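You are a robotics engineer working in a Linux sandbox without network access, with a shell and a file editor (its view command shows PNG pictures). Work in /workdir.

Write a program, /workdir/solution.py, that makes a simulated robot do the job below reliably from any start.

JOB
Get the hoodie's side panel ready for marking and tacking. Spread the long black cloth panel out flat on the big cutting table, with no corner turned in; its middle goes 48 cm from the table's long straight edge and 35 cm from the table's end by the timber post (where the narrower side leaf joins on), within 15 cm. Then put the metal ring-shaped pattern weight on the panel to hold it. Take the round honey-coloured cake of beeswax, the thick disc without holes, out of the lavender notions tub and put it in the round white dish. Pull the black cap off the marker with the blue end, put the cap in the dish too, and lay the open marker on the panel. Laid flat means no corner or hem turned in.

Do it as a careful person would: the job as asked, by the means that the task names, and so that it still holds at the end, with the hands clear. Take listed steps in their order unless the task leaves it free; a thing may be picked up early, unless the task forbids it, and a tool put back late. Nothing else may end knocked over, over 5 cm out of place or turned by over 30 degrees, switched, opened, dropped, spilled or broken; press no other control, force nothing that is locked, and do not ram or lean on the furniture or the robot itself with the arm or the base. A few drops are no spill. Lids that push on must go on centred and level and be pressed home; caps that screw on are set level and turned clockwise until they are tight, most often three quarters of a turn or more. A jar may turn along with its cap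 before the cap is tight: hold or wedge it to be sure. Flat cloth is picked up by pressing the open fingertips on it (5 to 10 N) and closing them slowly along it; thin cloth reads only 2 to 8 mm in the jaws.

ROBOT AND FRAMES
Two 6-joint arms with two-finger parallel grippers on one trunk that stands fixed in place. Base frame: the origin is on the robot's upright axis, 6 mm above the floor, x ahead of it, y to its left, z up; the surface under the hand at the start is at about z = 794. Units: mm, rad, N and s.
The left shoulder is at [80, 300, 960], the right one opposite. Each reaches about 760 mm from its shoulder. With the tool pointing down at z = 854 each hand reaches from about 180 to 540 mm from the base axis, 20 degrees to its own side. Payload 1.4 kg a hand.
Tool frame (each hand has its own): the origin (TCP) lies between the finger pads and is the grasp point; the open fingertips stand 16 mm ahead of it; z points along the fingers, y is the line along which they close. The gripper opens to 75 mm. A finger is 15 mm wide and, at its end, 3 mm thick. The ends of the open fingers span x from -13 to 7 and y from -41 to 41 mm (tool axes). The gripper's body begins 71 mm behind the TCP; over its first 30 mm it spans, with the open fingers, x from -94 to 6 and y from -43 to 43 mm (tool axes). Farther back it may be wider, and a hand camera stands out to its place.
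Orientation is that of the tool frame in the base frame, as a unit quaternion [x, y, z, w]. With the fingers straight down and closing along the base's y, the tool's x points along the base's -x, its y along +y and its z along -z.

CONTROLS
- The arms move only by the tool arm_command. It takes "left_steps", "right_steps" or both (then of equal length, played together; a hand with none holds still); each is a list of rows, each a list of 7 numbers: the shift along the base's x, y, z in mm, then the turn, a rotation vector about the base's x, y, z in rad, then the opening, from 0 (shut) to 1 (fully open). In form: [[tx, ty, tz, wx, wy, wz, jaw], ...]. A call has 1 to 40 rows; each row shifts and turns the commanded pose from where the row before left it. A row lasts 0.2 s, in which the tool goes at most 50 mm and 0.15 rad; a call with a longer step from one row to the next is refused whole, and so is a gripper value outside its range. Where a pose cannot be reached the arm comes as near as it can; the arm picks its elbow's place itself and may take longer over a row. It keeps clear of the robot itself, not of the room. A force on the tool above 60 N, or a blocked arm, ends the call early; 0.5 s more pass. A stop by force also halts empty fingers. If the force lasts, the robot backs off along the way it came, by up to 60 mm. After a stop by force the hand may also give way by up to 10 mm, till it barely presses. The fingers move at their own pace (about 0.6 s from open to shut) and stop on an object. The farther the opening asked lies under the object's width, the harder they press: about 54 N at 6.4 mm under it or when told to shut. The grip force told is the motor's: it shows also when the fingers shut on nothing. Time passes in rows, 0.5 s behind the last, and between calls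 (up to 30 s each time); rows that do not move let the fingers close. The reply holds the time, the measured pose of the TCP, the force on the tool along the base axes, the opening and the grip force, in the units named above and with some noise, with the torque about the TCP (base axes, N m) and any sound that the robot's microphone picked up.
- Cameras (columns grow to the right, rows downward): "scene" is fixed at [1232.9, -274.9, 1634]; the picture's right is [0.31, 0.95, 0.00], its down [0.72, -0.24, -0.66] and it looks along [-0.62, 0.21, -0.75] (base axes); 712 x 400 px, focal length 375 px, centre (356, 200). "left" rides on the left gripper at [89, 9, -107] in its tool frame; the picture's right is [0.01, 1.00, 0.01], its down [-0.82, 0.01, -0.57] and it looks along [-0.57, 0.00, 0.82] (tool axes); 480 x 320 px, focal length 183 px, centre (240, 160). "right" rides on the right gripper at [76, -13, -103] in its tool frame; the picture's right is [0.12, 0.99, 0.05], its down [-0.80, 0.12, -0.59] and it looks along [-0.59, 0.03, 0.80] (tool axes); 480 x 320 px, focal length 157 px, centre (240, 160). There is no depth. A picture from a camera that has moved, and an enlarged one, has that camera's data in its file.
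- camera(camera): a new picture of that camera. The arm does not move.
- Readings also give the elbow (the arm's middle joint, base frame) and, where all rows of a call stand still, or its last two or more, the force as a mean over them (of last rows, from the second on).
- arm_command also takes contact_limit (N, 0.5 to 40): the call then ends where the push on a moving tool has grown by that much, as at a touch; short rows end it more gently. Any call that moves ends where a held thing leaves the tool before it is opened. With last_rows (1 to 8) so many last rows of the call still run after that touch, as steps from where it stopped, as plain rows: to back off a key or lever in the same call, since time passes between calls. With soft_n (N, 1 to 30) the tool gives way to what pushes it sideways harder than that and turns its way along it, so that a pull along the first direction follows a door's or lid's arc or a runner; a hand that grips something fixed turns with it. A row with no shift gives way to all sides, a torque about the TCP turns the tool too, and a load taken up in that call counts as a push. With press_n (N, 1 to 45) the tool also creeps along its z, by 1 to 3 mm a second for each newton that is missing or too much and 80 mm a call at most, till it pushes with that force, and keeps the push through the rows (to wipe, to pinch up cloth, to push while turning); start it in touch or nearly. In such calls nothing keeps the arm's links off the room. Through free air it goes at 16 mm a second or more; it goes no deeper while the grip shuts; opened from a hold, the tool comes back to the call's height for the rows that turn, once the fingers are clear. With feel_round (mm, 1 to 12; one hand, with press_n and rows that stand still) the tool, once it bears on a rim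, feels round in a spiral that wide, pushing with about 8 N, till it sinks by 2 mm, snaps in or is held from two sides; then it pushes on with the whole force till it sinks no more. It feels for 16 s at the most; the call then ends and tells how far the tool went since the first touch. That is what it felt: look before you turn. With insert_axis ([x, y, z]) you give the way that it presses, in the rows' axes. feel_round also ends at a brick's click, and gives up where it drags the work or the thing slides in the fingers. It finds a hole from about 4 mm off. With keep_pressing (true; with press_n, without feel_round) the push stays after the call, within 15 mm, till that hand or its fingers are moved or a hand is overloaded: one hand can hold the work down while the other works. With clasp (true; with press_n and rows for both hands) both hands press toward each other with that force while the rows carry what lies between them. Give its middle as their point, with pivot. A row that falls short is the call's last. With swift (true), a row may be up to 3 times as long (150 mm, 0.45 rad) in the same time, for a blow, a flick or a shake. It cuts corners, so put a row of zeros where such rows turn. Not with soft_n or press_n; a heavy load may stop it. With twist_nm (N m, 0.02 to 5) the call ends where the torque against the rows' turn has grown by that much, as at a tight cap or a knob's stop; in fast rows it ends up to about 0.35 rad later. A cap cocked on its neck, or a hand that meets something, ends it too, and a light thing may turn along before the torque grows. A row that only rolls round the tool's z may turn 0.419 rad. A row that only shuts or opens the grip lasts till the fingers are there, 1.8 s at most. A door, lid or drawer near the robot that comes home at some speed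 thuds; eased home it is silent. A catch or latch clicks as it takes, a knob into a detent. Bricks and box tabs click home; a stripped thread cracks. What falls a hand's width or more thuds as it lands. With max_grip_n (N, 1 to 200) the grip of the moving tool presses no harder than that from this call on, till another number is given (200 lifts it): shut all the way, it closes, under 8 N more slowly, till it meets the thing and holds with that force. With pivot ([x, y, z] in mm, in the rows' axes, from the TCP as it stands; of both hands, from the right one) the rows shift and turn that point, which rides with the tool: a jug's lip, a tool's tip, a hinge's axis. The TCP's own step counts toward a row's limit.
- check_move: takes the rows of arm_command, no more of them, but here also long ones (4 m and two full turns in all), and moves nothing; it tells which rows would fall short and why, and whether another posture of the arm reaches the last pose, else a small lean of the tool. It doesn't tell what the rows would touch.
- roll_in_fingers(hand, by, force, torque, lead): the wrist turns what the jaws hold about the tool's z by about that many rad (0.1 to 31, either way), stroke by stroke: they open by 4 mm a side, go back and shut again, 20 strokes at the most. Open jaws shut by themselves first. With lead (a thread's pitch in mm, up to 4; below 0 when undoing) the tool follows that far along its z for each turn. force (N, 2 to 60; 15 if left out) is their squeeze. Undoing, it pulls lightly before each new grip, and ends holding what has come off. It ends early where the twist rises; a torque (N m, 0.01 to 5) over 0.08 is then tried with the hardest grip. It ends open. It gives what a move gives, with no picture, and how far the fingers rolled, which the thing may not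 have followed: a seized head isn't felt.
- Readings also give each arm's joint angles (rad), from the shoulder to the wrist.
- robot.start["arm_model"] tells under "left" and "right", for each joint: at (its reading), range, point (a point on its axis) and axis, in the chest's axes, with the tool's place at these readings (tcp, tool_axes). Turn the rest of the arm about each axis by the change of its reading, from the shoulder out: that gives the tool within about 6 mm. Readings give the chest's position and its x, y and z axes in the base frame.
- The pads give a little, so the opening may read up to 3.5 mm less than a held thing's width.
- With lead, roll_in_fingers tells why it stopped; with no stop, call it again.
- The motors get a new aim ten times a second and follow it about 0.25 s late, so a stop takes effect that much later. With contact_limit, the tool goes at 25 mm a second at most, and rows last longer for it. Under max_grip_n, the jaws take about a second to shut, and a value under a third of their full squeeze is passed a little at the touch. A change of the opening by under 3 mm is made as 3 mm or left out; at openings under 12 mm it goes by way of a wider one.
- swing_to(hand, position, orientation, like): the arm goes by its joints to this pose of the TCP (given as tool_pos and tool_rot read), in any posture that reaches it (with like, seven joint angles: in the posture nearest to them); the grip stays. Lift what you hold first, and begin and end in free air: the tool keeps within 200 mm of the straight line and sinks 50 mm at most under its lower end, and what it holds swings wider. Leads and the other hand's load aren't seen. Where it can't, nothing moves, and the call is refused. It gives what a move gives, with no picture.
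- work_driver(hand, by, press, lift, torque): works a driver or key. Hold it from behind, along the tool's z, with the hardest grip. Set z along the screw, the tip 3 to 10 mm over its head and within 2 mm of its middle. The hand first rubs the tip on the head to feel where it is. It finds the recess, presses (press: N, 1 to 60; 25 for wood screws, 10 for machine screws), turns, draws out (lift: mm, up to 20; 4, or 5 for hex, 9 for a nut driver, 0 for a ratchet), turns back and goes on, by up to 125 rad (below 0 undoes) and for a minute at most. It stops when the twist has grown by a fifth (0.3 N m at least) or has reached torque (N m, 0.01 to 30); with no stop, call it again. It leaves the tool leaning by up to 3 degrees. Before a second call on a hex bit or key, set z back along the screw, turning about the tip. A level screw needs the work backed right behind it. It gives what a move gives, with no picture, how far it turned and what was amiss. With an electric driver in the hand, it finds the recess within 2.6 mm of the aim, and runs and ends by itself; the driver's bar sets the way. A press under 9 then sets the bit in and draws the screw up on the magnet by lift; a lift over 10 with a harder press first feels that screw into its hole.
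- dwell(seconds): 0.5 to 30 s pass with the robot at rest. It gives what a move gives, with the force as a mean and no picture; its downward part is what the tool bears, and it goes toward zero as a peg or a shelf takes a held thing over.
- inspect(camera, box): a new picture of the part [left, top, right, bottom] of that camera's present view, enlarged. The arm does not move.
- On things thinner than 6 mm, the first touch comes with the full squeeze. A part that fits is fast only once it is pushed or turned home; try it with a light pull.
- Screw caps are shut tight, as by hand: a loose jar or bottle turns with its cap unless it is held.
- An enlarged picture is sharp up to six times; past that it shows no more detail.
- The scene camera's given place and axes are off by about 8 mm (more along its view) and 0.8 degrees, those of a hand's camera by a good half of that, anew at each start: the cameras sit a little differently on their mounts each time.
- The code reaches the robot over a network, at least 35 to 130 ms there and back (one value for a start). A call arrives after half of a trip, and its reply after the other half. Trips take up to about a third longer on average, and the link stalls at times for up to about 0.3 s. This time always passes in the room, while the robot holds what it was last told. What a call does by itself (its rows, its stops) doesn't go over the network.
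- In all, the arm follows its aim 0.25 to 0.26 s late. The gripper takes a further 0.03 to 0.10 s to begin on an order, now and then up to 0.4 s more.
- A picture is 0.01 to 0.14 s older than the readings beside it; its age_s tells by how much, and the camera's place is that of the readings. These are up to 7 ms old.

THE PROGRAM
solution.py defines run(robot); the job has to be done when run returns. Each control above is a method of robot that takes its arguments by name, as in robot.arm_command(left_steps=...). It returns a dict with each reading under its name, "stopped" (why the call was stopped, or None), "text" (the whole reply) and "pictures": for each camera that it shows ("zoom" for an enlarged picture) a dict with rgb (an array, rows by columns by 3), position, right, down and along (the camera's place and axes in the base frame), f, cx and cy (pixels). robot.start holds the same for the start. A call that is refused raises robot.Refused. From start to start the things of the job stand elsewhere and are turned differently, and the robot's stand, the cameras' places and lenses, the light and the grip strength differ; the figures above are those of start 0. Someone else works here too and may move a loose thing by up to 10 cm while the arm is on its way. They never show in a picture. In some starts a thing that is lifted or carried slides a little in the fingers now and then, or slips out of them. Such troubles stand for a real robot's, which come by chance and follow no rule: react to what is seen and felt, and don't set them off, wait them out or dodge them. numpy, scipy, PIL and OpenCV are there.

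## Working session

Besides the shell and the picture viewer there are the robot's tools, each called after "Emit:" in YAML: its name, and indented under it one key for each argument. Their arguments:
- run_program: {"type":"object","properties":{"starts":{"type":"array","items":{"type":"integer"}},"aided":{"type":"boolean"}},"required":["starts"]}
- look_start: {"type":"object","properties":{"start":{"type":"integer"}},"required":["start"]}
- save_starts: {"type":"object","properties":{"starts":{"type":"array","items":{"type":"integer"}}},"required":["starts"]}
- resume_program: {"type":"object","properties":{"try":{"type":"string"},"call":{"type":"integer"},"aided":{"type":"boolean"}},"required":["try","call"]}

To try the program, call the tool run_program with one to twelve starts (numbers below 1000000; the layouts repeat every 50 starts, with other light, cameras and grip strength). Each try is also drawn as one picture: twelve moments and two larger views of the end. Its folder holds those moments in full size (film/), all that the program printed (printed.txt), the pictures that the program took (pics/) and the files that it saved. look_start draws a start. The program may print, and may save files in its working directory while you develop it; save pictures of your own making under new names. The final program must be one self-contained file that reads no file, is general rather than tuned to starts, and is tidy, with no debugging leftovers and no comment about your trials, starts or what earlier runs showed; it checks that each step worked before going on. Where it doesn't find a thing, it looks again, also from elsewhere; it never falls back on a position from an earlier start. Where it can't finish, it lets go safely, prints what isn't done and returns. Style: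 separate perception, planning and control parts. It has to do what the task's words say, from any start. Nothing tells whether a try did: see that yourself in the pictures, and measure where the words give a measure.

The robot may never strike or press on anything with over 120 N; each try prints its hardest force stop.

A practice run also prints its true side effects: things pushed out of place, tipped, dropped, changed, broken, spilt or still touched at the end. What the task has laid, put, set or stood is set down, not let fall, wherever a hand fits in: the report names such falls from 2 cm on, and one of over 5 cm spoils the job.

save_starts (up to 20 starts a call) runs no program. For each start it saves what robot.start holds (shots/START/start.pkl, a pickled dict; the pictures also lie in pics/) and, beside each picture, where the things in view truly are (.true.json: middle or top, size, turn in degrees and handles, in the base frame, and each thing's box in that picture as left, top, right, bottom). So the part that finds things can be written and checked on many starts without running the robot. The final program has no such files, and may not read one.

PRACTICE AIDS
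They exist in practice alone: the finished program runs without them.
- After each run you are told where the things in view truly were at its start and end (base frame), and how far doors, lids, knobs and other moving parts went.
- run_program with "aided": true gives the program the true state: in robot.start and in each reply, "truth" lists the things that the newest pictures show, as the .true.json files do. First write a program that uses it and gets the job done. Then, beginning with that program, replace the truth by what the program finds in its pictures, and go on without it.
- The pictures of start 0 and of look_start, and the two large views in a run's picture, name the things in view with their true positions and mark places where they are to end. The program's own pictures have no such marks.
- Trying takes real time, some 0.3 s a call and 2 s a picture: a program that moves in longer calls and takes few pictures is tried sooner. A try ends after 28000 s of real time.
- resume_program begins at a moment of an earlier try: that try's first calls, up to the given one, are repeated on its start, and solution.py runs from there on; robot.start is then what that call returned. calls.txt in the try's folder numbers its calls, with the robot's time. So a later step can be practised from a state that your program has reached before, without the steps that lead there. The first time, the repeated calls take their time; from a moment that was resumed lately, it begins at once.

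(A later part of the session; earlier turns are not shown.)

```bash
cd /workdir && cat src/60_job.py
```

```text
# ======================================================================================
# The job
# ======================================================================================

class Kind(NamedTuple):
    name: str
    find: Callable
    top: float                            # height over the table at which it is sighted
    radius: float                         # half its width between the fingers
    grip_force: float = 0.0


RING = Kind("ring weight", lambda *a: find_ring(*a), RING_HEIGHT, RING_RADIUS, 50)
WAX = Kind("beeswax", lambda *a: find_wax(*a), TUB_FLOOR + WAX_HEIGHT, WAX_RADIUS, 25)
DISH = Kind("dish", lambda *a: find_dish(*a), DISH_HEIGHT, DISH_RADIUS)
MARKER = Kind("marker", lambda *a: find_marker(*a), 1.6 * MARKER_RADIUS, MARKER_RADIUS, 55)
CAP = Kind("cap", lambda *a: find_cap(*a), CAP_RADIUS, CAP_RADIUS, 45)

PARKING = {"left": Pose(np.array([250.0, 480, 1000]), attitude(30 * DEG, 10 * DEG)),
           "right": Pose(np.array([170.0, -600, 1000]), attitude(-40 * DEG, 10 * DEG))}
# Places from which the hands overlook the work area: hand, x, y, heading and tilt in degrees.
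LOOKOUTS = (("right", 310, -300, 0, 3), ("right", 330, -110, 10, 5), ("right", 310, -480, 0, 3),
            ("right", 500, -330, 0, 15), ("right", 490, -170, 10, 15), ("left", 330, 90, -5, 5),
            ("left", 330, 250, 0, 3), ("right", 260, -200, -40, 0))


class Bench:
    """What is known of the work area, and the ways to look at it."""

    def __init__(self, rig):
        self.rig = rig
        self.table_z = TABLE_Z
        self.panel = self.tub = None
        self.other_cloth = []
        self.things = {}

    def obstacles(self, *without):
        """The robot's body and all that is known to stand on the table, but for these kinds."""
        z = self.table_z
        found = [SHOULDER_BAR, *(Obstacle(outline, 0, z + 10) for outline in self.other_cloth)]
        if self.tub is not None:
            found.append(Obstacle(self.tub, 0, z + (TUB_HEIGHT if WAX in without else 100)))
        for kind, thing in self.things.items():
            if kind not in without:
                ends = {MARKER: (0, BAND_TO_CAP + CAP_LENGTH), CAP: (-15, 15)}.get(kind)
                points = thing.pos + np.outer(ends, thing.axis) if ends else thing.pos
                found.append(Obstacle(points, kind.radius, z + kind.top + 4))
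        return found

    def travel(self, arm, pose, *without):
        """Takes a hand to a pose, or as near as it reaches, over whatever is in the way."""
        pose = need(arm.chain.within_reach(pose), f"the {arm.name} hand cannot reach there")
        pace = 25.0 if arm.held_width else 45.0
        if norm(pose.pos - arm.pose.pos) < 60 and norm(turn_of(pose.rot @ arm.pose.rot.T)) < 0.3:
            arm.line(pose, pace)
        else:
            arm.play(plan_route(arm.chain, arm.aim, pose, arm.body(), self.obstacles(*without),
                                self.table_z, pace))

    def park(self, *arms):
        for arm in arms or self.rig.arms:
            if norm(arm.aim.pos - PARKING[arm.name].pos) > 40:
                self.travel(arm, PARKING[arm.name])

    def note(self, kind, view, near=None):
        """Looks for a thing in a view, and remembers where it is if it is there."""
        if kind is not WAX and self.tub is not None:
            view = replace(view, hidden=view.hidden.copy())
            view.hide([0.88 * self.tub + 0.12 * self.tub.mean(axis=0)], 0)
        thing = kind.find(view, self.table_z + kind.top, near)
        if thing:
            self.things[kind] = thing
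        return thing

    def survey(self, *kinds):
        """Looks over the table with the scene camera; tells whether it saw all these kinds."""
        view = self.rig.scene_view()
        tub = find_tub(view, self.table_z)
        self.tub = self.tub if tub is None else tub
        middle = np.array([420.0, -180.0, self.table_z])
        if self.tub is not None:
            middle[1] = self.tub[:, 1].min() - 190
        views = [self.rig.scene_view(middle, 250), view] if kinds else []
        return all([any(self.note(kind, view) for view in views) for kind in kinds])

    def lookouts(self, near):
        """Views from the free hands, from one place after another, the nearest first."""
        for name, x, y, yaw, tilt in sorted(LOOKOUTS, key=lambda l: norm(near[:2] - [100, 0] - l[1:3])):
            arm = getattr(self.rig, name)
            if not arm.held_width:
                self.park(self.rig.other(arm))
                self.travel(arm, Pose(np.array([x, y, self.table_z + 165]), attitude(*degrees(yaw, tilt))))
                yield self.rig.hand_view(arm)

    def search(self, kind, near=None):
        """Finds a thing anywhere in the work area."""
        lost = self.things.pop(kind, None)
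        near = lost.pos if lost else WORK_MIDDLE if near is None else near
        for view in self.lookouts(near):
            if self.note(kind, view, near) or self.note(kind, view):
                return self.things[kind]
        self.park()
        need(self.survey(kind), f"the {kind.name} is nowhere to be seen")
        return self.things[kind]

    def see_panel(self):
        """Finds the whole panel with the scene camera, or else with a hand's camera."""
        self.park()
        view = self.rig.scene_view()
        for view in itertools.chain([view], self.lookouts(np.array([400.0, -400.0]))):
            panel = find_panel(view, self.table_z)
            if panel:
                self.panel, self.other_cloth = panel, find_other_cloth(view, panel)
                return panel
        raise Trouble("the panel is nowhere to be seen")

    def find_goal(self):
        """Measures out where the panel belongs, from the table's long edge and its end."""
        view = self.rig.scene_view()
        edges = (find_long_edge(v, self.table_z) for v in itertools.chain([view], self.lookouts(WORK_MIDDLE)))
        edge = need(next(filter(None, edges), None), "the table's long edge is not to be seen")
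        end = find_table_end(view, edge)
        for y in (150, 50, 250):
            if end is None:
                self.travel(self.rig.left, Pose(np.array([580, y, self.table_z + 200]), attitude(0, 38 * DEG)))
                end = find_table_end(self.rig.hand_view(self.rig.left), edge)
        self.park(self.rig.left)
        need(end is not None, "the table's end is not to be seen")
        return edge.goal(end)

    def calibrate(self, arm):
        """Finds how a hand's camera sits, from its fingertips against the bare table."""
        toward = np.array([680.0, -120.0, 0.0]) - flat(arm.chain.foot)
        arm.jaw = MAX_OPENING
        for yaw in yaw_of(toward) + degrees(0, -12, 12, -24, -40, -55):
            if arm.camera_shift is None:
                self.park(self.rig.other(arm))
                place = at_height(arm.chain.foot + 410 * heading(yaw), self.table_z + 160)
                self.travel(arm, Pose(place, attitude(yaw, 8 * DEG)))
                view, pose = self.rig.hand_view(arm), arm.pose
                arm.camera_shift = find_camera_shift(view.moved(pose.pos, pose.rot.T, -pose.pos), arm.opening)

    def align_scene_camera(self):
        """Shifts the scene camera so that it sees the panel where the right hand does."""
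        arm, panel = self.rig.right, self.panel
        for back in (130, 170, 90):
            self.travel(arm, Pose(panel.middle - back * heading(panel.yaw) + 100 * UP, attitude(panel.yaw)))
            by_hand = match_panel(self.rig.hand_view(arm), panel)
            by_scene = match_panel(self.rig.scene_view(), panel)
            if by_hand and by_scene:
                self.rig.scene_shift += flat(by_hand.middle - by_scene.middle)
                return
        raise Trouble("the right hand does not see the panel")

    def felt_table(self, arm):
        """Takes the table's height from fingertips that stand on it."""
        rise = arm.pose.carry(TIP_CORNER)[2] - self.table_z
        self.table_z += rise
        self.rig.scene_shift[2] += rise


class Job:
    """The steps of the job. Each one looks at the state of things and can be tried again."""

    def __init__(self, robot):
        self.rig = Rig(robot)
        self.left, self.right = self.rig.arms
        self.bench = Bench(self.rig)
        self.goal = self.flat_panel = None

    def get_ready(self):
        bench = self.bench
        for arm in self.rig.arms:
            arm.jaw = MAX_OPENING
            arm.line(arm.chain.within_reach(arm.aim.raised_to(960)))
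        bench.park()
        bench.survey()
        bench.see_panel()
        for arm in self.rig.arms:
            bench.calibrate(arm)
        bench.align_scene_camera()
        self.flat_panel = bench.see_panel()
        self.goal = bench.find_goal()

    # ---- The panel

    def spread_panel(self):
        bench, arm = self.bench, self.right
        panel = bench.see_panel()
        bench.survey(RING, DISH, MARKER)
        for kind in (RING, DISH, MARKER):
            if kind not in bench.things:
                bench.search(kind)
        way = need(plan_slide(arm.chain, panel, self.goal, bench.obstacles()),
                   "the panel's place is out of reach")
        self.drag(panel, way)
        panel = bench.see_panel()
        miss = norm(flat(panel.middle - self.goal))
        need(miss < GOAL_TOLERANCE - 15, f"the panel's middle is {miss:.0f} mm from its place")

    def drag(self, panel, way):
        """Presses the open fingertips on the panel and takes it along."""
        bench, arm = self.bench, self.right
        arm.jaw = SLIDE_OPENING
        bench.park(self.left)
        bench.travel(arm, way[0].shifted(50 * UP))
        now = match_panel(self.rig.scene_view(), panel)
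        need(now and norm(now.middle - panel.middle) < 20, "the panel is no longer where it was")
        need(arm.touch_down(way[0], 22, 35), "the fingers felt no table under the panel")
        bench.felt_table(arm)
        way = [pose.shifted((arm.pose.pos[2] - way[0].pos[2]) * UP) for pose in way]
        arm.push(way[:1], -7 * UP)
        arm.push(way[1:], -7 * UP + 1.5 * unit(flat(way[-1].pos - way[0].pos)))
        arm.lift_off(45)

    # ---- Taking and setting down

    def close_in(self, arm, kind, plan):
        """Brings a hand over a thing until two looks agree on its place; returns the grasp."""
        bench = self.bench
        bench.park(self.rig.other(arm))
        thing, grasp, height = bench.things.get(kind) or bench.search(kind), None, 80
        for _ in range(8):
            grasp = grasp or need(plan(thing), f"the {kind.name} is out of reach")
            bench.travel(arm, grasp.shifted(height * UP + self.stand_off(kind, grasp)))
            seen = bench.note(kind, self.rig.hand_view(arm), thing.pos)
            if not seen:
                thing, grasp, height = bench.search(kind), None, 80
                bench.park(self.rig.other(arm))
                continue
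            change, thing = seen.pos - thing.pos, seen
            if norm(flat(change)) > 30:
                grasp, height = None, 80
                continue
            grasp = grasp.shifted(change) if thing.axis is None else plan(thing)
            if height < 80 and norm(change) < 10 and grasp:
                return grasp
            height = 50
        raise Trouble(f"the {kind.name} was not seen twice in the same place")

    @staticmethod
    def stand_off(kind, grasp):
        ahead = -unit(flat(grasp.rot[:, 0]))
        return {WAX: -20, MARKER: 0}.get(kind, 0) * ahead

    def take(self, arm, kind, opening, plan):
        """Grips a thing where it lies; returns the grasp."""
        arm.jaw = opening
        grasp = self.close_in(arm, kind, plan)
        touched = arm.touch_down(grasp, kind.top + 4, 15)
        if touched and kind is not WAX and abs(arm.pose.pos[2] - grasp.pos[2]) < 12:
            self.bench.felt_table(arm)
        if kind is WAX:
            arm.open_to(2 * kind.radius + 2)
            arm.sink(Pose(at_height(arm.pose.pos, grasp.pos[2]), grasp.rot), 10)
        arm.ease()
        if not arm.grip(2 * kind.radius, kind.grip_force):
            missed = arm.opening
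            arm.open_to(opening)
            raise Trouble(f"the fingers shut to {missed:.0f} mm, which is not the {kind.name}")
        return grasp

    def set_down(self, arm, kind, pose):
        need(arm.touch_down(pose, 10, 25), f"nothing was felt under the {kind.name}")
        arm.ease()
        arm.open_to(arm.opening + 10)
        arm.lift_off(45)

    # ---- The ring

    def weight_panel(self):
        bench, arm = self.bench, self.right
        bench.survey(RING)
        grasp = self.take(arm, RING, MAX_OPENING, lambda ring: plan_ring_grasp(
            arm.chain, ring.pos - RING_HEIGHT * UP, bench.obstacles(RING)))
        arm.load = grasp.local(bench.things[RING].pos + RING_RADIUS * COMPASS - RING_HEIGHT * UP)
        arm.lift_off(25)
        spot = self.over_panel(arm, RING, lambda panel: plan_ring_spot(
            arm.chain, panel, tilt_of(grasp.rot), bench.obstacles(RING)))
        self.set_down(arm, RING, spot)
        bench.note(RING, self.rig.hand_view(arm), spot.carry(PAD))

    def over_panel(self, arm, kind, plan):
        """Carries a thing over its spot on the panel, following the panel if that is moved."""
        bench = self.bench
        for _ in range(3):
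            panel = bench.panel.moved(at_height(bench.panel.middle, bench.table_z + 2), bench.panel.yaw)
            spot = need(plan(panel), f"there is no spot for the {kind.name} on the panel")
            bench.travel(arm, spot.shifted(35 * UP), kind)
            now = match_panel(self.rig.scene_view(), panel)
            if not now or norm(now.middle - panel.middle) < 12:
                break
            bench.panel = now
        return spot

    # ---- The wax

    def move_wax(self):
        bench = self.bench
        wax = bench.search(WAX, bench.tub.mean(axis=0) - [0, 80, 0])

        def plan(arm, wax):
            return plan_wax_grasp(arm.chain, wax, [SHOULDER_BAR])
        arm = self.right if plan(self.right, wax) else self.left
        grasp = self.take(arm, WAX, WAX_OPENING, lambda wax: plan(arm, wax))
        arm.load = grasp.local(bench.things[WAX].pos + WAX_RADIUS * COMPASS - WAX_HEIGHT * UP)
        back = unit(flat(grasp.rot[:, 0]))
        arm.lift_off(14)
        arm.move(grasp.shifted(12 * back + 35 * UP))
        arm.move(grasp.shifted(20 * back + 65 * UP))
        away = unit(flat(bench.things[DISH].pos - self.left.chain.foot))
        spot = self.over_dish(arm, WAX, lambda dish: plan_wax_spot(
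            arm.chain, dish.pos + 7 * away - (DISH_HEIGHT - DISH_FLOOR) * UP, tilt_of(grasp.rot),
            bench.obstacles(WAX, DISH)))
        self.set_down(arm, WAX, spot)
        bench.note(WAX, self.rig.hand_view(arm), spot.carry(PAD))

    def over_dish(self, arm, kind, plan):
        """Carries a thing over its spot in the dish, as the hand's camera sees the dish."""
        bench = self.bench
        for _ in range(5):
            dish = bench.things[DISH]
            spot = need(plan(dish), f"the {arm.name} hand cannot reach into the dish")
            bench.travel(arm, spot.shifted(65 * UP), kind)
            seen = bench.note(DISH, self.rig.hand_view(arm), dish.pos)
            if not seen:
                bench.survey(DISH)
            elif norm(flat(seen.pos - dish.pos)) < 20:
                return spot.shifted(seen.pos - dish.pos)
        raise Trouble("the dish was not seen twice in the same place")

    # ---- The marker

    def open_marker(self):
        bench, holder, puller = self.bench, self.right, self.left

        def plan(marker):
            place = at_height(marker.pos + BAND_TO_GRIP * marker.axis, bench.table_z)
            return standing(place, attitude(yaw_of(-marker.axis), MARKER_TILT))
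        self.take(holder, MARKER, MARKER_OPENING, plan)
        grip, to_tip = marker_in_hand()
        holder.load = grip + np.outer(np.linspace(-30, 110, 8), to_tip) + [0, 0, MARKER_RADIUS]
        holder.lift_off(25)
        meeting = need(plan_meeting(holder.chain, puller.chain, bench.obstacles(MARKER), bench.table_z),
                       "there is no room for both hands at the marker")
        bench.travel(holder, meeting.barrel, MARKER)
        holder.settle(meeting.barrel, 3)
        self.take_cap(meeting.cap)
        cap_axis = puller.pose.rot.T @ holder.pose.rot @ to_tip
        self.rig.pull_apart(puller, holder, holder.pose.rot @ to_tip)
        holder.move(holder.pose.shifted([0, -120, 0]), 25)
        wax_offset = bench.things[WAX].pos - bench.things[DISH].pos if WAX in bench.things else np.zeros(3)
        spot = self.over_dish(puller, CAP, lambda dish: plan_cap_spot(
            puller.chain, dish.pos, dish.pos + wax_offset, cap_axis, bench.obstacles(WAX, DISH, MARKER)))
        self.set_down(puller, CAP, spot)
        bench.park(puller)
        spot = self.over_panel(holder, MARKER, lambda panel: plan_marker_spot(
            holder.chain, panel, bench.obstacles(MARKER)))
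        self.set_down(holder, MARKER, spot)

    def take_cap(self, grasp):
        """Finds the held marker's cap from two sides, and grips it."""
        arm = self.left
        arm.jaw = CAP_OPENING
        expected, origins, points = grasp.carry(CAP_IN_HAND), [], []
        lookouts = cap_lookouts(grasp)
        self.bench.travel(arm, lookouts[0].shifted(90 * unit(flat(grasp.rot[:, 0]))), MARKER)
        for lookout in lookouts:
            arm.move(lookout, 20)
            view = self.rig.hand_view(arm)
            origins.append(view.origin)
            points.append(need(find_held_cap(view, expected), "the cap is not to be seen").pos)
        cap, miss = crossing(origins, points)
        dbg('cap', cap, cap - expected, miss)
        need(miss < 4 and norm(cap - expected) < 45, "the cap is not where the marker is held")
        grasp = grasp.shifted(cap - expected)
        arm.move(grasp.shifted(grasp.rot @ [-8, 0, -25]))
        arm.settle(grasp)
        need(arm.grip(2 * CAP_RADIUS, CAP.grip_force), "the fingers missed the cap")


def run(robot):
    job = Job(robot)
    for step in (job.get_ready, job.spread_panel, job.weight_panel, job.move_wax, job.open_marker):
        step()
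    job.bench.park()
```

```bash
cd /workdir && cat src/40_plan.py; cat dev/wrap.py; cat build.sh; cat dev/tr.sh; cat dev/ed.py
```

```text
# ======================================================================================
# Planning
# ======================================================================================

TIP_CORNER = np.array([6.0, 0.0, FINGERTIP])      # where tilted fingers touch a flat top
PAD = np.array([1.0, 0.0, 12.0])                  # the part of the pads that takes low things
SLIDE_OPENING, SLIDE_TILT, SLIDE_REACH = 66.0, 36 * DEG, 622.0
MARKER_OPENING, MARKER_TILT, BAND_TO_GRIP = 46.0, 10 * DEG, 20.0
CAP_OPENING = 46.0
CAP_IN_HAND = np.array([-3.0, 0.0, 5.0])


class Obstacle:
    """An upright convex prism around some points, grown by a radius, up to a height."""

    def __init__(self, points, radius, top):
        self.support = (np.atleast_2d(points) @ COMPASS.T).max(axis=0) + radius
        self.top = top

    def aside(self, points):
        """How far points lie outside its ground plan; negative inside."""
        return (points @ COMPASS.T - self.support).max(axis=-1)

    def gap(self, points):
        low = points[points[:, 2] < self.top + 40]
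        return np.maximum(self.aside(low), low[:, 2] - self.top).min(initial=40.0)


SHOULDER_BAR = Obstacle(box((-40, 125), (-390, 390), (0,)), 0, 905)


def clearance(points, obstacles):
    return min((obstacle.gap(points) for obstacle in obstacles), default=40.0)


def ranked(options):
    """The options of (score, option) pairs, the best first."""
    return [option for _, option in sorted(options, key=lambda pair: -pair[0])]


def best_of(options):
    return next(iter(ranked(options)), None)


def degrees(*angles):
    return np.array(angles, float) * DEG


def standing(place, rot):
    """The pose in which the fingertips stand on a flat top, with their pads over a place on it."""
    return Pose(at_height(place - rot @ PAD, place[2] - (rot @ TIP_CORNER)[2]), rot)


def plan_route(chain, start, end, body, obstacles, table_z, pace):
    """The lowest way from one pose to another on which the body keeps clear of the obstacles."""
    options = []
    for lift in (40, 55, 75, 100, 125, 150, 175):
        up, over = (chain.within_reach(pose.raised_to(table_z + lift)) for pose in (start, end))
        if up is None or over is None:
            continue
        across = chain.swing(up, over, pace)
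        swept = np.vstack([pose.carry(body) for pose in across])
        gap = min(clearance(swept, obstacles), swept[:, 2].min() - table_z)
        options.append((gap, start.line_to(up, pace) + across + over.line_to(end, pace)))
        if gap > 18:
            break
    return best_of(options)


def plan_slide(chain, panel, goal, obstacles):
    """Hand poses that slide the panel by its middle toward the goal without it meeting a thing.

    The panel may be turned on the way, and its near end should stay within easy reach.
    """
    hem, hand = panel.outline[::8] - panel.middle, hand_points(SLIDE_OPENING)
    outward = unit(flat(goal - chain.foot))
    short = max(norm(flat(goal - chain.foot)) - SLIDE_REACH, 0)
    options = []
    for back, aside, twist in itertools.product(short + np.arange(0, 61, 20), range(-50, 51, 25),
                                                np.arange(-30, 76, 15) * DEG):
        end = at_height(goal - back * outward + aside * np.cross(UP, outward), panel.middle[2])
        miss, rot = np.hypot(back, aside), attitude(yaw_of(end - chain.foot), SLIDE_TILT)
        if miss > GOAL_TOLERANCE - 10 or not chain.reaches(standing(end, rot)):
            continue
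        near_end = norm(flat(end - panel.length / 2 * heading(panel.yaw + twist) - chain.foot))
        hand_gap = clearance(standing(end, rot).carry(hand), obstacles)
        for turned_by in (0.1, 0.3, 0.6):
            stages = [(panel.middle + part * (end - panel.middle), twist * min(1, part / turned_by))
                      for part in np.linspace(0, 1, 21)]
            swept = np.vstack([middle + hem @ turn(angle * UP).T for middle, angle in stages[1:]])
            cloth_gap = min(obstacle.aside(swept).min() for obstacle in obstacles)
            score = (min(cloth_gap, hand_gap + 10, 32) + 3 * min(cloth_gap - 10, 0)
                     - (miss / 50) ** 3 - 0.15 * max(near_end - 450, 0) - 2 * abs(twist) + turned_by)
            options.append((score, [standing(middle, turn((angle - twist) * UP) @ rot)
                                    for middle, angle in stages]))
    return next((way for way in ranked(options) if chain.reaches(*way)), None)


def plan_pose(chain, poses, opening, obstacles):
    """Of (cost, pose) pairs, a cheap pose that is within reach and leaves the hand room."""
    hand = hand_points(opening)
    return best_of((min(clearance(pose.carry(hand), obstacles), 25) - cost, pose)
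                   for cost, pose in poses if chain.reaches(pose, pose.shifted(20 * UP)))


def plan_ring_grasp(chain, foot, obstacles):
    """A grasp across the ring, tilted as far as it takes to reach out to the panel with it."""
    outward = yaw_of(foot - chain.foot)
    poses = ((4 * abs(yaw) + 30 * (SLIDE_TILT - tilt), standing(foot, attitude(outward + yaw, tilt)))
             for yaw in np.arange(-90, 91, 10) * DEG for tilt in degrees(34, 28, 20, 10))
    return plan_pose(chain, poses, MAX_OPENING, obstacles)


def plan_wax_grasp(chain, wax, obstacles):
    """A grasp across the wax that faces its bulky neighbour, so that the fingers pass beside it."""
    foot = wax.pos - WAX_HEIGHT * UP
    if wax.axis is None:
        yaws = [(4 * abs(off), yaw_of(foot - chain.foot) + off) for off in np.arange(-90, 91, 10) * DEG]
    else:
        yaws = [(30 * abs(off), yaw_of(wax.axis) + off) for off in degrees(0, 5, -5, 10, -10)]
    poses = ((cost + 30 * abs(tilt - WAX_TILT), standing(foot, attitude(yaw, tilt)))
             for cost, yaw in yaws for tilt in WAX_TILT + degrees(0, 3, 6, -8))
    return plan_pose(chain, poses, WAX_OPENING, obstacles)


WAX_TILT, WAX_OPENING = 30 * DEG, 54.0


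def tilt_of(rot):
    return float(np.arccos(-rot[2, 2]))


def plan_ring_spot(chain, panel, tilt, obstacles):
    """The pose that sets the ring down on the panel, as near to its middle as the arm reaches."""
    spots = [(abs(along), panel.middle + along * heading(panel.yaw)) for along in range(-120, 1, 10)]
    poses = ((0.3 * off + 40 * more + 4 * abs(yaw),
              standing(spot, attitude(yaw_of(spot - chain.foot) + yaw, tilt + more)))
             for off, spot in spots for more in degrees(0, 3, 6) for yaw in degrees(0, 20, 40))
    return plan_pose(chain, poses, MAX_OPENING, obstacles)


def plan_wax_spot(chain, spot, tilt, obstacles):
    outward = yaw_of(spot - chain.foot)
    poses = ((4 * abs(yaw) + 60 * more, standing(spot, attitude(outward + yaw, tilt + more)))
             for yaw in np.arange(-60, 61, 10) * DEG for more in degrees(0, 4, 8))
    return plan_pose(chain, poses, WAX_OPENING, obstacles)


def plan_cap_spot(chain, dish, wax, cap_axis, obstacles):
    """The pose that lays the cap into the dish beside the wax; cap_axis is in the tool frame."""
    hand, options = hand_points(30), []
    outward, floor_z = yaw_of(dish - chain.foot), dish[2] - DISH_HEIGHT
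    for side, yaw, tilt, roll in itertools.product(COMPASS[::3], np.arange(-30, 76, 15) * DEG,
                                                   np.arange(20, 46, 5) * DEG, degrees(0, -15, -30)):
        spot, rot = dish + 31 * side - 17 * UP, attitude(outward + yaw, tilt, roll)
        axis = rot @ cap_axis
        score = (min(norm(flat(spot - wax)), 38) - 8 * abs(axis @ side) - 25 * abs(axis[2])
                 - 8 * abs(roll))
        options.append((score, Pose.putting(CAP_IN_HAND, spot, rot)))
    return next((pose for pose in ranked(options) if chain.reaches(pose, pose.shifted(35 * UP))
                 and clearance(pose.carry(hand), obstacles) > 15
                 and pose.carry(CAMERA_PARTS[0])[:, 2].min() > floor_z + 18), None)


def plan_marker_spot(chain, panel, obstacles):
    """The pose that lays the open marker wholly on the panel, clear of what lies there."""
    cloth, hand, options = Obstacle(panel.outline, 0, 0), hand_points(30), []
    stretch = BAND_TO_END + BAND_TO_GRIP - np.linspace(0, MARKER_LENGTH, 9)
    grip = marker_in_hand()[0]
    for along, across, yaw in itertools.product(range(-130, 100, 10), range(-40, 41, 10),
                                                panel.yaw + np.arange(-70, 71, 10) * DEG):
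        spot = panel.middle + turn(panel.yaw * UP) @ [along, across, MARKER_RADIUS]
        points = spot + np.outer(stretch, heading(yaw))
        margin = -cloth.aside(points).max()
        gap = min(obstacle.aside(points).min() for obstacle in obstacles) - MARKER_RADIUS
        if margin > -10 and gap > 5:
            options += [(min(margin, 30) + min(gap, 22) - 25 * abs(roll) - 70 * more,
                         (spot, yaw, MARKER_TILT + more, roll))
                        for roll in np.arange(-30, 31, 10) * DEG for more in degrees(0, 4, 8)]
    poses = (Pose.putting(grip, spot, attitude(*angles)) for spot, *angles in ranked(options))
    return next((pose for pose in poses if chain.reaches(pose, pose.shifted(20 * UP))
                 and clearance(pose.carry(hand), obstacles) > 6), None)


def marker_in_hand():
    """The gripped point of the marker's axis and the way to its tip, in the tool frame."""
    grasp = standing(np.zeros(3), attitude(0, MARKER_TILT))
    return grasp.local(MARKER_RADIUS * UP), -grasp.rot[0]


class Meeting(NamedTuple):
    """Where one hand holds the marker, and the other its cap."""
    barrel: Pose
    cap: Pose


def plan_meeting(holder, puller, obstacles, table_z):
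    """A low place over the free table where the two hands can meet at the marker.

    They are rolled apart about the marker's axis, so that their cameras pass each other.
    """
    hand, options = hand_points(CAP_OPENING), []
    to_cap = BAND_TO_CAP + CAP_LENGTH / 2 - BAND_TO_GRIP
    for x, y, height, yaw, roll, tilt in itertools.product(
            range(300, 480, 25), range(-325, -74, 25), (55, 75, 100, 130),
            np.arange(-60, -9, 10) * DEG, degrees(-10, -20, -30), degrees(28, 35)):
        cap = np.array([x, y, table_z + height])
        free = min(obstacle.aside(cap + np.outer([0, 110], heading(yaw))).min()
                   for obstacle in obstacles)
        options.append((min(free, 70) - 0.5 * height - 0.1 * abs(x - 380) - 15 * abs(roll),
                        (cap, yaw, roll, tilt)))
    for cap, yaw, roll, tilt in ranked(options):
        pull = Pose.putting(CAP_IN_HAND, cap, attitude(yaw, tilt, roll))
        hold = Pose.putting(marker_in_hand()[0], cap + to_cap * heading(yaw),
                            attitude(yaw, MARKER_TILT, roll + 78 * DEG))
        apart = 50 * heading(yaw)
        pulls, holds = [pull, pull.shifted(-apart), *cap_lookouts(pull)], [hold, hold.shifted(apart)]
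        if puller.reaches(*pulls) and holder.reaches(*holds):
            swept = np.vstack([pose.carry(hand) for pose in pulls + holds])
            if min(clearance(swept, obstacles), swept[:, 2].min() - table_z) > 25:
                return Meeting(hold, pull)
    return None


def cap_lookouts(grasp):
    """Two poses side by side, drawn back from the grasp of the cap, to see it from."""
    return [grasp.shifted(grasp.rot @ [-42, side, -42]) for side in (-24, 30)]


# ---- dev wrapper
import pickle, builtins, time, traceback
np.set_printoptions(precision=1,suppress=True,linewidth=200)
LOG=[];TRUTH={};_out=open('trace.txt','w')
def dbg(*a): builtins.print(f'[{len(LOG)-1}]',*a,file=_out,flush=True)
def print(*a): dbg('PRINT',*a); builtins.print(*a)
def caller():
    return '<'.join(f.name for f in traceback.extract_stack()[-9:-2][::-1] if f.name not in('command','play','call','run','main','<module>','<lambda>'))
class Spy:
    def __init__(s,r): s._r=r; s.start=r.start; s.Refused=r.Refused; s.note('start',r.start,{})
    def note(s,tag,rep,kw):
        LOG.append((tag,dict(rep,kw=kw)))
        for x in rep.get('truth') or []: TRUTH[x['name']]=x
    def __getattr__(s,n):
        f=getattr(s._r,n)
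        def call(**kw):
            rep=f(**kw); s.note(caller(),rep,kw)
            if n=='arm_command':
                ex=[l for l in rep['text'].split('\n') if not l.startswith(('t:','left_','right_','chest','right joints','left joints','stops so'))]
                if ex: dbg('TEXT',ex)
            return rep
        return call
_play=Arm.play
def play(self,poses,**o):
    try: _play(self,poses,**o)
    finally: dbg(f"t={self.rig.readings['t']:.0f} {self.name[0]} n={len(poses or [])}",self.pose.pos,'lag',self.pose.pos-self.aim.pos,turn_of(self.pose.rot@self.aim.rot.T)/DEG,'F',self.reading('wrist_force'),'T',self.reading('torque')*10,'o',self.opening,caller()[:50])
Arm.play=play
def _spyfind(name):
    f=globals()[name]
    def g(view,*a,**k):
        r=f(view,*a,**k); d=r
        if isinstance(r,Panel): d=(r.middle,round(r.yaw/DEG),round(r.length),round(r.area))
        elif isinstance(r,np.ndarray) and r.ndim>1: d=r.mean(0)
        dbg(name,d); CALLS.append((len(LOG)-1,name,replace(view,rgb=view.rgb.astype(np.uint8)).__dict__,[x.__dict__ if isinstance(x,(Panel,Edge)) else x for x in a])); return r
    globals()[name]=g
CALLS=[]
for _n in [n for n in list(globals()) if n in('find_ring','find_dish','find_wax','find_marker','find_cap','find_panel','match_panel','find_table','find_table_end','find_camera_shift','find_tub')]: _spyfind(_n)
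_run=globals().get('run')
def run(robot):
    try: (globals().get('main') or _run)(Spy(robot))
    except Exception:
        dbg(traceback.format_exc()); print("CRASH",traceback.format_exc()[-160:])
    finally: pickle.dump(LOG,open('log.pkl','wb')); pickle.dump(CALLS,open('calls.pkl','wb'))
def cloth():
    c=TRUTH['black side panel']; return c['centre'],c['lies_open'],c['top_z']
#!/bin/bash
cd /workdir; cat src/[0-9]*.py > dev/sol.py
if [ "$1" = final ]; then cp dev/sol.py solution.py; elif [ -n "$1" ]; then cat dev/sol.py dev/wrap.py "$@" > solution.py; fi
#!/bin/bash
# usage: tr.sh run start [from] [to]
awk -v a=${3:-0} -v b=${4:-9999} '{n=substr($1,2)+0; if($1 !~ /^\[/ || (n>=a && n<=b)) print}' /workdir/runs/$(printf %03d $1)_start$2/trace.txt | sed 's/  */ /g; s/\[ /[/g; s/ \]/]/g; s/<_run.*//; s/Sighting(pos=array//; s/, axis=None, capped=False)//; s/ F \[[^]]*\] T \[[^]]*\]//' | cut -c1-${W:-135}
def sub(f,*pairs):
    import glob
    f=glob.glob('/workdir/src/'+f+'*')[0]; s=open(f).read()
    for p in pairs:
        assert p[0] in s,p[0]
        if len(p)==2: s=s.replace(p[0],p[1],1)
        else:
            a=s.index(p[0]); b=s.index(p[1],a+1) if p[1] else len(s); s=s[:a]+p[2]+s[b:]
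    open(f,'w').write(s)
```

```bash
cd /workdir && cat src/20_view.py src/30_find.py
```

```text
# ======================================================================================
# Perception: cameras and plan views
# ======================================================================================

@dataclass
class View:
    """A picture with its camera; `hidden` marks the pixels that the robot itself covers."""
    rgb: np.ndarray
    origin: np.ndarray
    axes: np.ndarray                      # columns: right, down, along
    focal: float
    centre: np.ndarray
    hidden: np.ndarray

    @classmethod
    def of(cls, picture):
        rgb = np.asarray(picture["rgb"], np.float32)
        axes = np.column_stack([picture[key] for key in ("right", "down", "along")])
        return cls(rgb, np.array(picture["position"], float), axes, picture["f"],
                   np.array([picture["cx"], picture["cy"]]) - 0.5,
                   np.zeros(rgb.shape[:2], np.uint8))

    def moved(self, pivot, rotation, shift):
        """The same picture, with its camera turned about a pivot and shifted."""
        return replace(self, origin=pivot + rotation @ (self.origin - pivot) + shift,
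                       axes=rotation @ self.axes)

    def depth(self, points):
        return (points - self.origin) @ self.axes[:, 2]

    def project(self, points):
        local = (points - self.origin) @ self.axes
        return self.centre + self.focal * local[..., :2] / np.maximum(local[..., 2:], 1.0)

    def on_plane(self, pixels, z):
        """Where the rays through these pixels meet the horizontal plane at height z."""
        rays = (pixels - self.centre) / self.focal @ self.axes[:, :2].T + self.axes[:, 2]
        return self.origin + rays * ((z - self.origin[2]) / rays[..., 2])[..., None]

    def hide(self, parts, margin):
        """Marks convex parts as covering the picture, with a margin in mm around them."""
        for part in parts:
            ahead = part[self.depth(part) > 8]
            if len(ahead) >= 3:
                outline = cv2.convexHull(self.project(ahead).astype(np.int32))
                pad = margin * self.focal / self.depth(ahead).max()
                cv2.fillConvexPoly(self.hidden, outline, 1)
                cv2.polylines(self.hidden, [outline], True, 1, int(min(2 * pad + 1, 200)))


class Plan:
    """A view redrawn from straight above; it is true to scale for things at its height.

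    Rows run along the heading `yaw`, columns to the left of it. Colours are relative to the
    table's white.
    """

    def __init__(self, view, middle, half_size, step, yaw=0.0):
        self.step = step
        self.axes = np.array([heading(yaw), heading(yaw + np.pi / 2)])
        half_size = np.broadcast_to(half_size, 2)
        self.corner = np.asarray(middle, float) - half_size @ self.axes
        self.points = self.world(np.stack(np.indices((2 * half_size / step).astype(int) + 1), -1))
        pixels = np.clip(view.project(self.points), -9, 9999).astype(np.float32)
        blur = 0.35 * step * view.focal / max(norm(middle - view.origin), 1.0)
        rgb = cv2.remap(cv2.GaussianBlur(view.rgb, (0, 0), blur), pixels, None, cv2.INTER_LINEAR,
                        borderMode=cv2.BORDER_REPLICATE)
        covered = cv2.remap(view.hidden, pixels, None, cv2.INTER_NEAREST, borderValue=1)
        self.seen = (covered == 0) & (view.depth(self.points) > 10)
        sample = rgb[self.seen] if self.seen.any() else rgb.reshape(-1, 3)
        paleness = sample.min(axis=1)
        white = np.median(sample[paleness >= np.percentile(paleness, 75)], axis=0)
        self.rgb = (rgb + 4) / (white + 4)
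        self.grey = self.rgb.mean(axis=2)

    def world(self, cells):
        return self.corner + self.step * np.asarray(cells, float) @ self.axes

    def cells(self, points):
        return (points - self.corner) @ self.axes.T / self.step

    def sample(self, layer, points):
        """A layer's values under points in the base frame."""
        cells = np.moveaxis(self.cells(np.atleast_2d(points)), -1, 0)
        return ndimage.map_coordinates(np.asarray(layer, float), cells, order=1, mode="nearest")

    def smooth(self, layer, size):
        return cv2.GaussianBlur(layer.astype(np.float32), (0, 0), size / self.step)

    def disc(self, radius):
        width = 2 * int(round(radius / self.step)) + 1
        return cv2.getStructuringElement(cv2.MORPH_ELLIPSE, (width, width))

    def morph(self, mask, operation, radius):
        return cv2.morphologyEx(mask.astype(np.uint8), operation, self.disc(radius)) > 0

    def tint(self, first, second):
        """The log ratio of two colour channels, damped in the dark."""
        rgb = self.smooth(self.rgb, 1.0) + 0.03
        return np.log(rgb[..., first] / rgb[..., second])

    def blobs(self, mask, least_area):
        """The mask's connected parts of at least this area, the largest first."""
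        count, labels, stats, _ = cv2.connectedComponentsWithStats(mask.astype(np.uint8))
        areas = stats[:, cv2.CC_STAT_AREA] * self.step ** 2
        return [labels == i for i in sorted(range(1, count), key=lambda i: -areas[i])
                if areas[i] >= least_area]

    def outline(self, mask):
        contours, _ = cv2.findContours(mask.astype(np.uint8), cv2.RETR_EXTERNAL,
                                       cv2.CHAIN_APPROX_NONE)
        return self.world(max(contours, key=len)[:, 0, ::-1])

    def edge_field(self):
        """Edges as complex numbers: twice the angle of their normal, and a strength up to 1.

        Whether an edge runs from dark to bright or the other way makes no difference.
        """
        image = self.smooth(np.log(self.rgb + 0.1), max(0.8, 0.6 * self.step))
        along, across = np.gradient(image, self.step, axis=(0, 1))
        field = ((along + 1j * across) ** 2).mean(axis=2)
        power = (along ** 2 + across ** 2).mean(axis=2)
        clear = self.morph(self.seen, cv2.MORPH_ERODE, 2 * self.step)
        noise = 6 * np.percentile(power[clear], 30) if clear.any() else 1.0
        return clear * field / (power + noise + 0.006 ** 2)


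# ======================================================================================
# Perception: finding the things
# ======================================================================================

RED, GREEN, BLUE = range(3)
WORK_MIDDLE, WORK_HALF_SIZE = np.array([540.0, -100.0, 0.0]), (420, 640)
HEIGHT_DOUBT = 25.0                       # how far a thing may lie off its expected height


@dataclass
class Edge:
    """The table's long straight edge: a point on it and the way into the table."""
    point: np.ndarray
    inward: np.ndarray

    def goal(self, end):
        """Where the panel's middle belongs, given a point on the table's end."""
        along = np.cross(UP, self.inward)
        return (self.point + GOAL_FROM_EDGE * self.inward
                + ((end - self.point) @ along - GOAL_FROM_END) * along)


@dataclass
class Panel:
    middle: np.ndarray
    yaw: float                            # of the long side, pointing away from the robot
    length: float
    area: float
    outline: np.ndarray

    def moved(self, middle, yaw):
        outline = middle + (self.outline - self.middle) @ turn((yaw - self.yaw) * UP).T
        return replace(self, middle=middle, yaw=yaw, outline=outline)


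@dataclass
class Sighting:
    """Where a thing was seen: the middle of its top, or of the marker's blue band."""
    pos: np.ndarray
    axis: np.ndarray = None               # of a long thing; on the marker, toward its tip
    capped: bool = False


def plan_for(view, z, near=None, reach=140.0):
    """A plan at height z: of the whole work area, or a finer one around a place."""
    if near is None:
        return Plan(view, at_height(WORK_MIDDLE, z), WORK_HALF_SIZE, 2.0)
    return Plan(view, at_height(near, z), reach, 1.0)


def black_mask(plan):
    return plan.seen & (plan.smooth(plan.grey, plan.step / 2) < 0.42)


def tub_mask(plan):
    """The cells that the lavender tub covers."""
    lavender = plan.seen & (plan.tint(BLUE, RED) > 0.2) & (plan.rgb[..., BLUE] > 0.27)
    lavender &= (plan.tint(BLUE, GREEN) > 0.16) & (plan.grey < 0.85)
    lavender = plan.morph(plan.morph(lavender, cv2.MORPH_OPEN, 3), cv2.MORPH_CLOSE, 8)
    mask = np.zeros(lavender.shape, np.uint8)
    for blob in plan.blobs(lavender, 1500)[:1]:
        cv2.fillConvexPoly(mask, cv2.convexHull(cv2.findNonZero(blob.astype(np.uint8))), 1)
    return mask > 0


def find_tub(view, table_z):
    """The outline of the tub's rim, or None."""
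    plan = Plan(view, at_height(WORK_MIDDLE, table_z + TUB_HEIGHT), WORK_HALF_SIZE, 3.0)
    mask = tub_mask(plan)
    return plan.outline(mask) if mask.sum() * plan.step ** 2 > 60000 else None


def find_long_edge(view, table_z):
    """The table's long straight edge, which faces the robot, or None."""
    plan = Plan(view, np.array([260, -100, table_z]), (220, 600), 2.0)
    grey = plan.smooth(plan.rgb.min(axis=2), 2.0)
    usable = plan.morph(plan.seen & ~tub_mask(plan), cv2.MORPH_ERODE, 8)
    rise = np.gradient(grey, axis=0) * usable * (np.roll(grey, -4, axis=0) > 0.5)
    crest = (rise > 0.04) & (rise == ndimage.maximum_filter1d(rise, 9, axis=0))
    crest[[0, -1]] = False
    rows, columns = np.nonzero(crest)
    if len(rows) < 100:
        return None
    before, top, after = (rise[rows + k, columns] for k in (-1, 0, 1))
    rows = rows + 0.5 * (before - after) / (before - 2 * top + after - 1e-9)
    points = plan.world(np.column_stack([rows, columns]))
    best = np.zeros(len(points), bool)
    for yaw in np.arange(-20, 20, 0.4) * DEG:
        offsets = points @ heading(yaw)
        counts = np.bincount(((offsets - offsets.min()) / 3).astype(int))
        close = abs(offsets - offsets.min() - 3 * counts.argmax() - 1.5) < 3
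        best = max(best, close, key=np.sum)
    if best.sum() < 100:
        return None
    inward = line_normal(points[best])
    return Edge(at_height(inward * (points[best].mean(axis=0) @ inward), table_z), inward)


def line_normal(points):
    """The horizontal normal, pointing away from the robot, of the line through the points."""
    normal = np.linalg.svd((points - points.mean(axis=0))[:, :2], full_matrices=False)[2][1]
    return np.append(normal * np.sign(normal[0]), 0.0)


def find_table_end(view, edge):
    """A point on the piece of the table's end that stands out beyond the side leaf, or None."""
    plan = Plan(view, edge.point + (LEAF_WIDTH + 100) * edge.inward, (100, 600), 2.0,
                yaw_of(edge.inward))
    pale = plan.seen & (plan.smooth(plan.rgb.min(axis=2), 2.0) > 0.58)
    pale = plan.morph(pale & (plan.tint(BLUE, RED) < 0.15), cv2.MORPH_OPEN, 10)
    gap = plan.seen & ~pale & (plan.tint(BLUE, RED) < 0.15)
    ends = []
    for row in np.flatnonzero(pale.any(axis=1)):
        last = np.flatnonzero(pale[row])[-1]
        if gap[row, last + 2:last + 12].sum() == 10 and pale[row, last - 20:last].sum() == 20:
            ends.append((row, last + 0.5))
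    ends = np.reshape(ends, (-1, 2))
    straight = max((ends[abs(ends[:, 1] - column) <= 2] for column in ends[:, 1]), key=len,
                   default=ends)
    return plan.world(straight.mean(axis=0)) if len(straight) * plan.step >= 36 else None


def panel_mask(plan):
    """The cells of the black panel, whole or in part, with what lies on it; or None."""
    black = plan.morph(black_mask(plan) & ~tub_mask(plan), cv2.MORPH_OPEN, 4)
    for blob in plan.blobs(black, 0.35 * PANEL_LENGTH * PANEL_WIDTH):
        blob = ndimage.binary_fill_holes(blob)
        short, long = sorted(cv2.minAreaRect(cv2.findNonZero(blob.astype(np.uint8)))[1])
        around = plan.morph(blob, cv2.MORPH_DILATE, 14) & ~plan.morph(blob, cv2.MORPH_DILATE, 8)
        on_white = np.mean((plan.grey[around] > 0.5) & plan.seen[around]) > 0.5
        fits = short * plan.step < 1.9 * PANEL_WIDTH and long * plan.step < 1.3 * PANEL_LENGTH
        if fits and on_white and np.median(plan.grey[blob]) < 0.27:
            return blob
    return None


def find_panel(view, table_z):
    """The panel, if the view shows all of it."""
    plan = plan_for(view, table_z + 1)
    mask = panel_mask(plan)
    if mask is None or np.mean(~plan.seen[plan.morph(mask, cv2.MORPH_GRADIENT, 4)]) > 0.02:
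        return None
    points = plan.points[mask]
    middle = points.mean(axis=0)
    yaw = wrap(yaw_of(line_normal(points)) + 70 * DEG, np.pi) + 20 * DEG
    length = np.sqrt(12) * np.std(points @ heading(yaw))
    return Panel(middle, yaw, length, mask.sum() * plan.step ** 2, plan.outline(mask))


def match_panel(view, panel):
    """A known panel, moved to fit the part of it that a close view shows; or None."""
    best_score, best = 0.0, None
    for yaw in panel.yaw + np.arange(-12, 13, 2) * DEG:
        plan = Plan(view, panel.middle, (300, 200), 2.0, yaw)
        shape = np.zeros(plan.seen.shape, np.uint8)
        outline = plan.cells(panel.moved(panel.middle, yaw).outline)
        cv2.fillPoly(shape, [outline[:, ::-1].round().astype(np.int32)], 1)
        hem = plan.morph(shape, cv2.MORPH_GRADIENT, 24) * (2.0 * shape - 1)
        hem = hem[50:-50, 50:-50].astype(np.float32)
        rays = view.origin - plan.points
        steepness = rays[..., 2] / np.linalg.norm(rays, axis=2)
        signed = plan.seen * (2.0 * black_mask(plan) - 1) * steepness ** 2
        scores = cv2.matchTemplate(signed.astype(np.float32), hem, cv2.TM_CCORR) / abs(hem).sum()
        scores = plan.smooth(scores, 5)
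        if scores.max() > best_score:
            shift = np.array(np.unravel_index(scores.argmax(), scores.shape)) - 50
            best_score = scores.max()
            best = panel.moved(panel.middle + plan.step * shift @ plan.axes, yaw)
    return best if best_score > 0.08 else None


def find_other_cloth(view, panel):
    """Outlines of the other black pieces on the table."""
    plan = plan_for(view, panel.middle[2])
    black = plan.morph(black_mask(plan) & ~tub_mask(plan), cv2.MORPH_OPEN, 12)
    return [plan.outline(blob) for blob in plan.blobs(black, 1200)
            if blob.sum() * plan.step ** 2 < 0.4 * panel.area]


def circle_score(plan, field, radius, slack):
    """For each cell, how fully a circle of this radius around it is drawn by edges (0 to 1)."""
    half = int((radius + 3 * slack) / plan.step) + 1
    rows, columns = np.mgrid[-half:half + 1, -half:half + 1] * plan.step
    weight = np.exp(-0.5 * ((np.hypot(rows, columns) - radius) / slack) ** 2)
    kernel = weight / weight.sum() * np.exp(2j * np.arctan2(columns, rows))
    return sum(cv2.filter2D(part(field).astype(np.float32), -1, part(kernel).astype(np.float32),
                            borderType=cv2.BORDER_CONSTANT) for part in (np.real, np.imag))


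def best_circle(view, plan, score_at, least):
    """The best round thing in a plan, or None if its score is under `least`.

    A thing that looks too large is nearer than the plan's height, so a close view also tells
    how high it lies. `score_at` gives the scores of all cells for an apparent scale.
    """
    steps = int(np.clip(HEIGHT_DOUBT / (view.origin[2] - plan.corner[2]), 0, 0.25) / 0.02) + 1
    scales = np.exp(0.02 * np.arange(-steps, steps + 1))
    scores = np.array([score_at(scale) for scale in scales])
    if scores.max() < least:
        return None
    cell = np.unravel_index(scores.argmax(), scores.shape)[1:]
    close = np.linalg.norm(plan.points - plan.points[cell], axis=2) < 5
    weights = np.maximum(scores[:, close] - 0.8 * scores.max(), 0) ** 2
    place = np.average(plan.points[close], axis=0, weights=weights.sum(axis=0))
    scale = np.average(scales, weights=weights.sum(axis=1)) if steps > 6 else 1.0
    return Sighting(view.origin + (place - view.origin) / scale)


def find_ring(view, z, near=None):
    """The ring weight. It mirrors the room, so only its shape is used."""
    plan = plan_for(view, z, near)
    field = plan.edge_field() * ~tub_mask(plan)

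    def score_at(scale):
        rim = np.maximum(circle_score(plan, field, scale * (RING_RADIUS - 0.3), 1.0), 0)
        hole = np.maximum(circle_score(plan, field, scale * RING_HOLE, 0.8), 0)
        return np.cbrt(rim * rim * hole)
    return best_circle(view, plan, score_at, 0.4)


def find_dish(view, z, near=None):
    """The white dish, by its rim."""
    plan = plan_for(view, z, near, 180.0)
    field = plan.edge_field()
    white = (plan.smooth((plan.rgb.min(axis=2) > 0.4) | ~plan.seen, 30) > 0.6) & ~tub_mask(plan)
    return best_circle(
        view, plan, lambda scale: white * circle_score(plan, field, scale * DISH_RADIUS, 1.3), 0.33)


def find_wax(view, z, near=None):
    """The beeswax: a plain honey-coloured disc. Its axis points to a bulky neighbour, if any."""
    plan = plan_for(view, z, near)
    warm, yellow = plan.tint(RED, GREEN), plan.tint(GREEN, BLUE)
    honey = plan.seen & (warm + yellow > 0.2) & (yellow > 0.09) & (warm > 0) & (warm < 0.4)
    face = plan.disc(WAX_RADIUS - 5).astype(np.float32)
    plain = cv2.filter2D(honey.astype(np.float32), -1, face / face.sum()) > 0.8
    field = plan.edge_field()
    wax = best_circle(
        view, plan, lambda scale: plain * circle_score(plan, field, scale * WAX_TOP_RADIUS, 0.8), 0.4)
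    if wax:
        around = np.arange(32, 56, 4)[:, None, None] * COMPASS
        points = view.on_plane(view.project(wax.pos), z) + around
        bulk = plan.morph(plan.seen & (warm + yellow > -0.12), cv2.MORPH_OPEN, 10)
        toward = plan.sample(bulk, points).mean(axis=0) @ COMPASS / len(COMPASS)
        wax.axis = unit(toward) if norm(toward) > 0.08 else None
    return wax


def find_marker(view, z, near=None):
    """The lying marker with the blue end: a blue band with a white barrel running from it."""
    plan = plan_for(view, z, near, 200.0)
    blue = plan.seen & (plan.tint(BLUE, RED) > 0.3) & (plan.tint(BLUE, GREEN) > 0.17)
    blue &= (plan.rgb[..., BLUE] > 0.3) & ~plan.morph(tub_mask(plan), cv2.MORPH_DILATE, 8)
    field, blueness = plan.edge_field(), plan.tint(BLUE, RED) - 0.25
    yaws = np.arange(0, 360, 1.0) * DEG
    axes = np.array([heading(yaw) for yaw in yaws])

    def strip(layer, band, start, end, aside=0.0):
        """The layer's mean along a stretch of the marker, for each way that it might point."""
        points = band + np.linspace(start, end, 16)[:, None, None] * axes
        return plan.sample(layer, points + aside * np.cross(UP, axes)).mean(axis=0)

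    best_score, best = 0.4, None
    for blob in plan.blobs(blue, 40)[:12]:
        if blob.sum() * plan.step ** 2 > 700:
            continue
        band = np.average(plan.points[blob], axis=0, weights=blueness[blob])
        sides = np.mean([np.max([-strip(field.real, band, 12, 80, side * aside) * np.cos(2 * yaws)
                                 - strip(field.imag, band, 12, 80, side * aside) * np.sin(2 * yaws)
                                 for aside in (7, 8.5, 10)], axis=0) for side in (-1, 1)], axis=0)
        white = strip((plan.grey > 0.35) | ~plan.seen, band, 15, 78)
        cap = np.mean([strip(black_mask(plan), band, BAND_TO_CAP + 6, BAND_TO_CAP + 28, aside)
                       for aside in (-7, -4, 0, 4, 7)], axis=0)
        beside = np.mean([strip(black_mask(plan), band, BAND_TO_CAP, BAND_TO_CAP + 20, aside)
                          for aside in (-16, -13, 13, 16)], axis=0)
        score = (sides + np.maximum(cap - beside, 0)) * (white > 0.85)
        score = ndimage.gaussian_filter1d(score, 1.0, mode="wrap")
        way = score.argmax()
        if score[way] > best_score:
            best_score, best = score[way], Sighting(band, axes[way], cap[way] - beside[way] > 0.55)
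    return best



def find_cap(view, z, near=None):
    """The marker's cap: a black stub that stands out from pale surroundings."""
    plan = plan_for(view, z, near)
    black, stubs = plan.morph(black_mask(plan), cv2.MORPH_CLOSE, 2), []
    for blob in plan.blobs(plan.morph(black, cv2.MORPH_OPEN, 4), 230):
        around = plan.morph(blob, cv2.MORPH_DILATE, 8) & ~plan.morph(blob, cv2.MORPH_DILATE, 4)
        if blob.sum() * plan.step ** 2 < 1700 and np.mean(plan.grey[around] > 0.42) > 0.75:
            points = plan.points[blob]
            stubs.append(Sighting(points.mean(axis=0), np.cross(UP, line_normal(points))))
    expected = WORK_MIDDLE if near is None else near
    return min(stubs, key=lambda stub: norm(flat(stub.pos - expected)), default=None)


def find_held_cap(view, expected):
    """A point on the ray to the cap that is held in the air near a place, or None."""
    facing = turn(np.arccos(unit(view.origin - expected)[2])
                  * unit(np.cross(view.origin - expected, UP)))
    view = replace(view.moved(expected, facing, 0), hidden=np.zeros_like(view.hidden))
    cap = find_cap(view, expected[2], expected)
    if cap and norm(cap.pos - expected) < 45:
        return Sighting(expected + facing.T @ (cap.pos - expected))
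    return None


def crossing(origins, points):
    """The point nearest to all the rays from the origins through the points, and its miss."""
    across = [np.eye(3) - np.outer(unit(p - o), unit(p - o)) for o, p in zip(origins, points)]
    meeting = np.linalg.solve(sum(across), sum(a @ o for a, o in zip(across, origins)))
    return meeting, max(norm(a @ (meeting - o)) for a, o in zip(across, origins))


def find_fingertip(view, tip, root):
    """The pixel of a dark fingertip against a pale background, near where it should be."""
    guess, per_mm = view.project(tip), view.focal / view.depth(tip)
    pixels = np.stack(np.indices(view.hidden.shape)[::-1], -1)
    window = np.linalg.norm(pixels - guess, axis=2) < 17 * per_mm
    grey = cv2.GaussianBlur(view.rgb.mean(axis=2), (0, 0), 0.2 * per_mm)
    dark, pale = np.percentile(grey[window], [1, 60])
    labels, count = ndimage.label(window & (grey < 0.6 * dark + 0.4 * pale))
    if pale < 1.6 * dark or count == 0:
        return None
    finger = pixels[labels == 1 + np.bincount(labels.ravel())[1:].argmax()]
    ahead = finger @ unit(guess - view.project(root)) / per_mm
    wedge_area = np.sum(ahead > ahead.max() - 6) / per_mm ** 2
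    return finger[ahead > ahead.max() - 1].mean(axis=0) if 15 < wedge_area < 45 else None


def find_camera_shift(view, opening):
    """How far a hand's camera sits from its given place; the view is in the tool frame."""
    tips = np.array([[6.0, side * (opening / 2 + 1.2), FINGERTIP] for side in (-1, 1)])
    pixels = [find_fingertip(view, tip, tip * [0, 1.1, -0.7]) for tip in tips]
    if any(pixel is None for pixel in pixels):
        return None
    fit = least_squares(lambda shift: (view.project(tips - shift) - pixels).ravel(), np.zeros(3))
    miss = norm(fit.fun) * view.depth(tips[0]) / view.focal
    return fit.x if miss < 1.5 and norm(fit.x) < 20 else None
```

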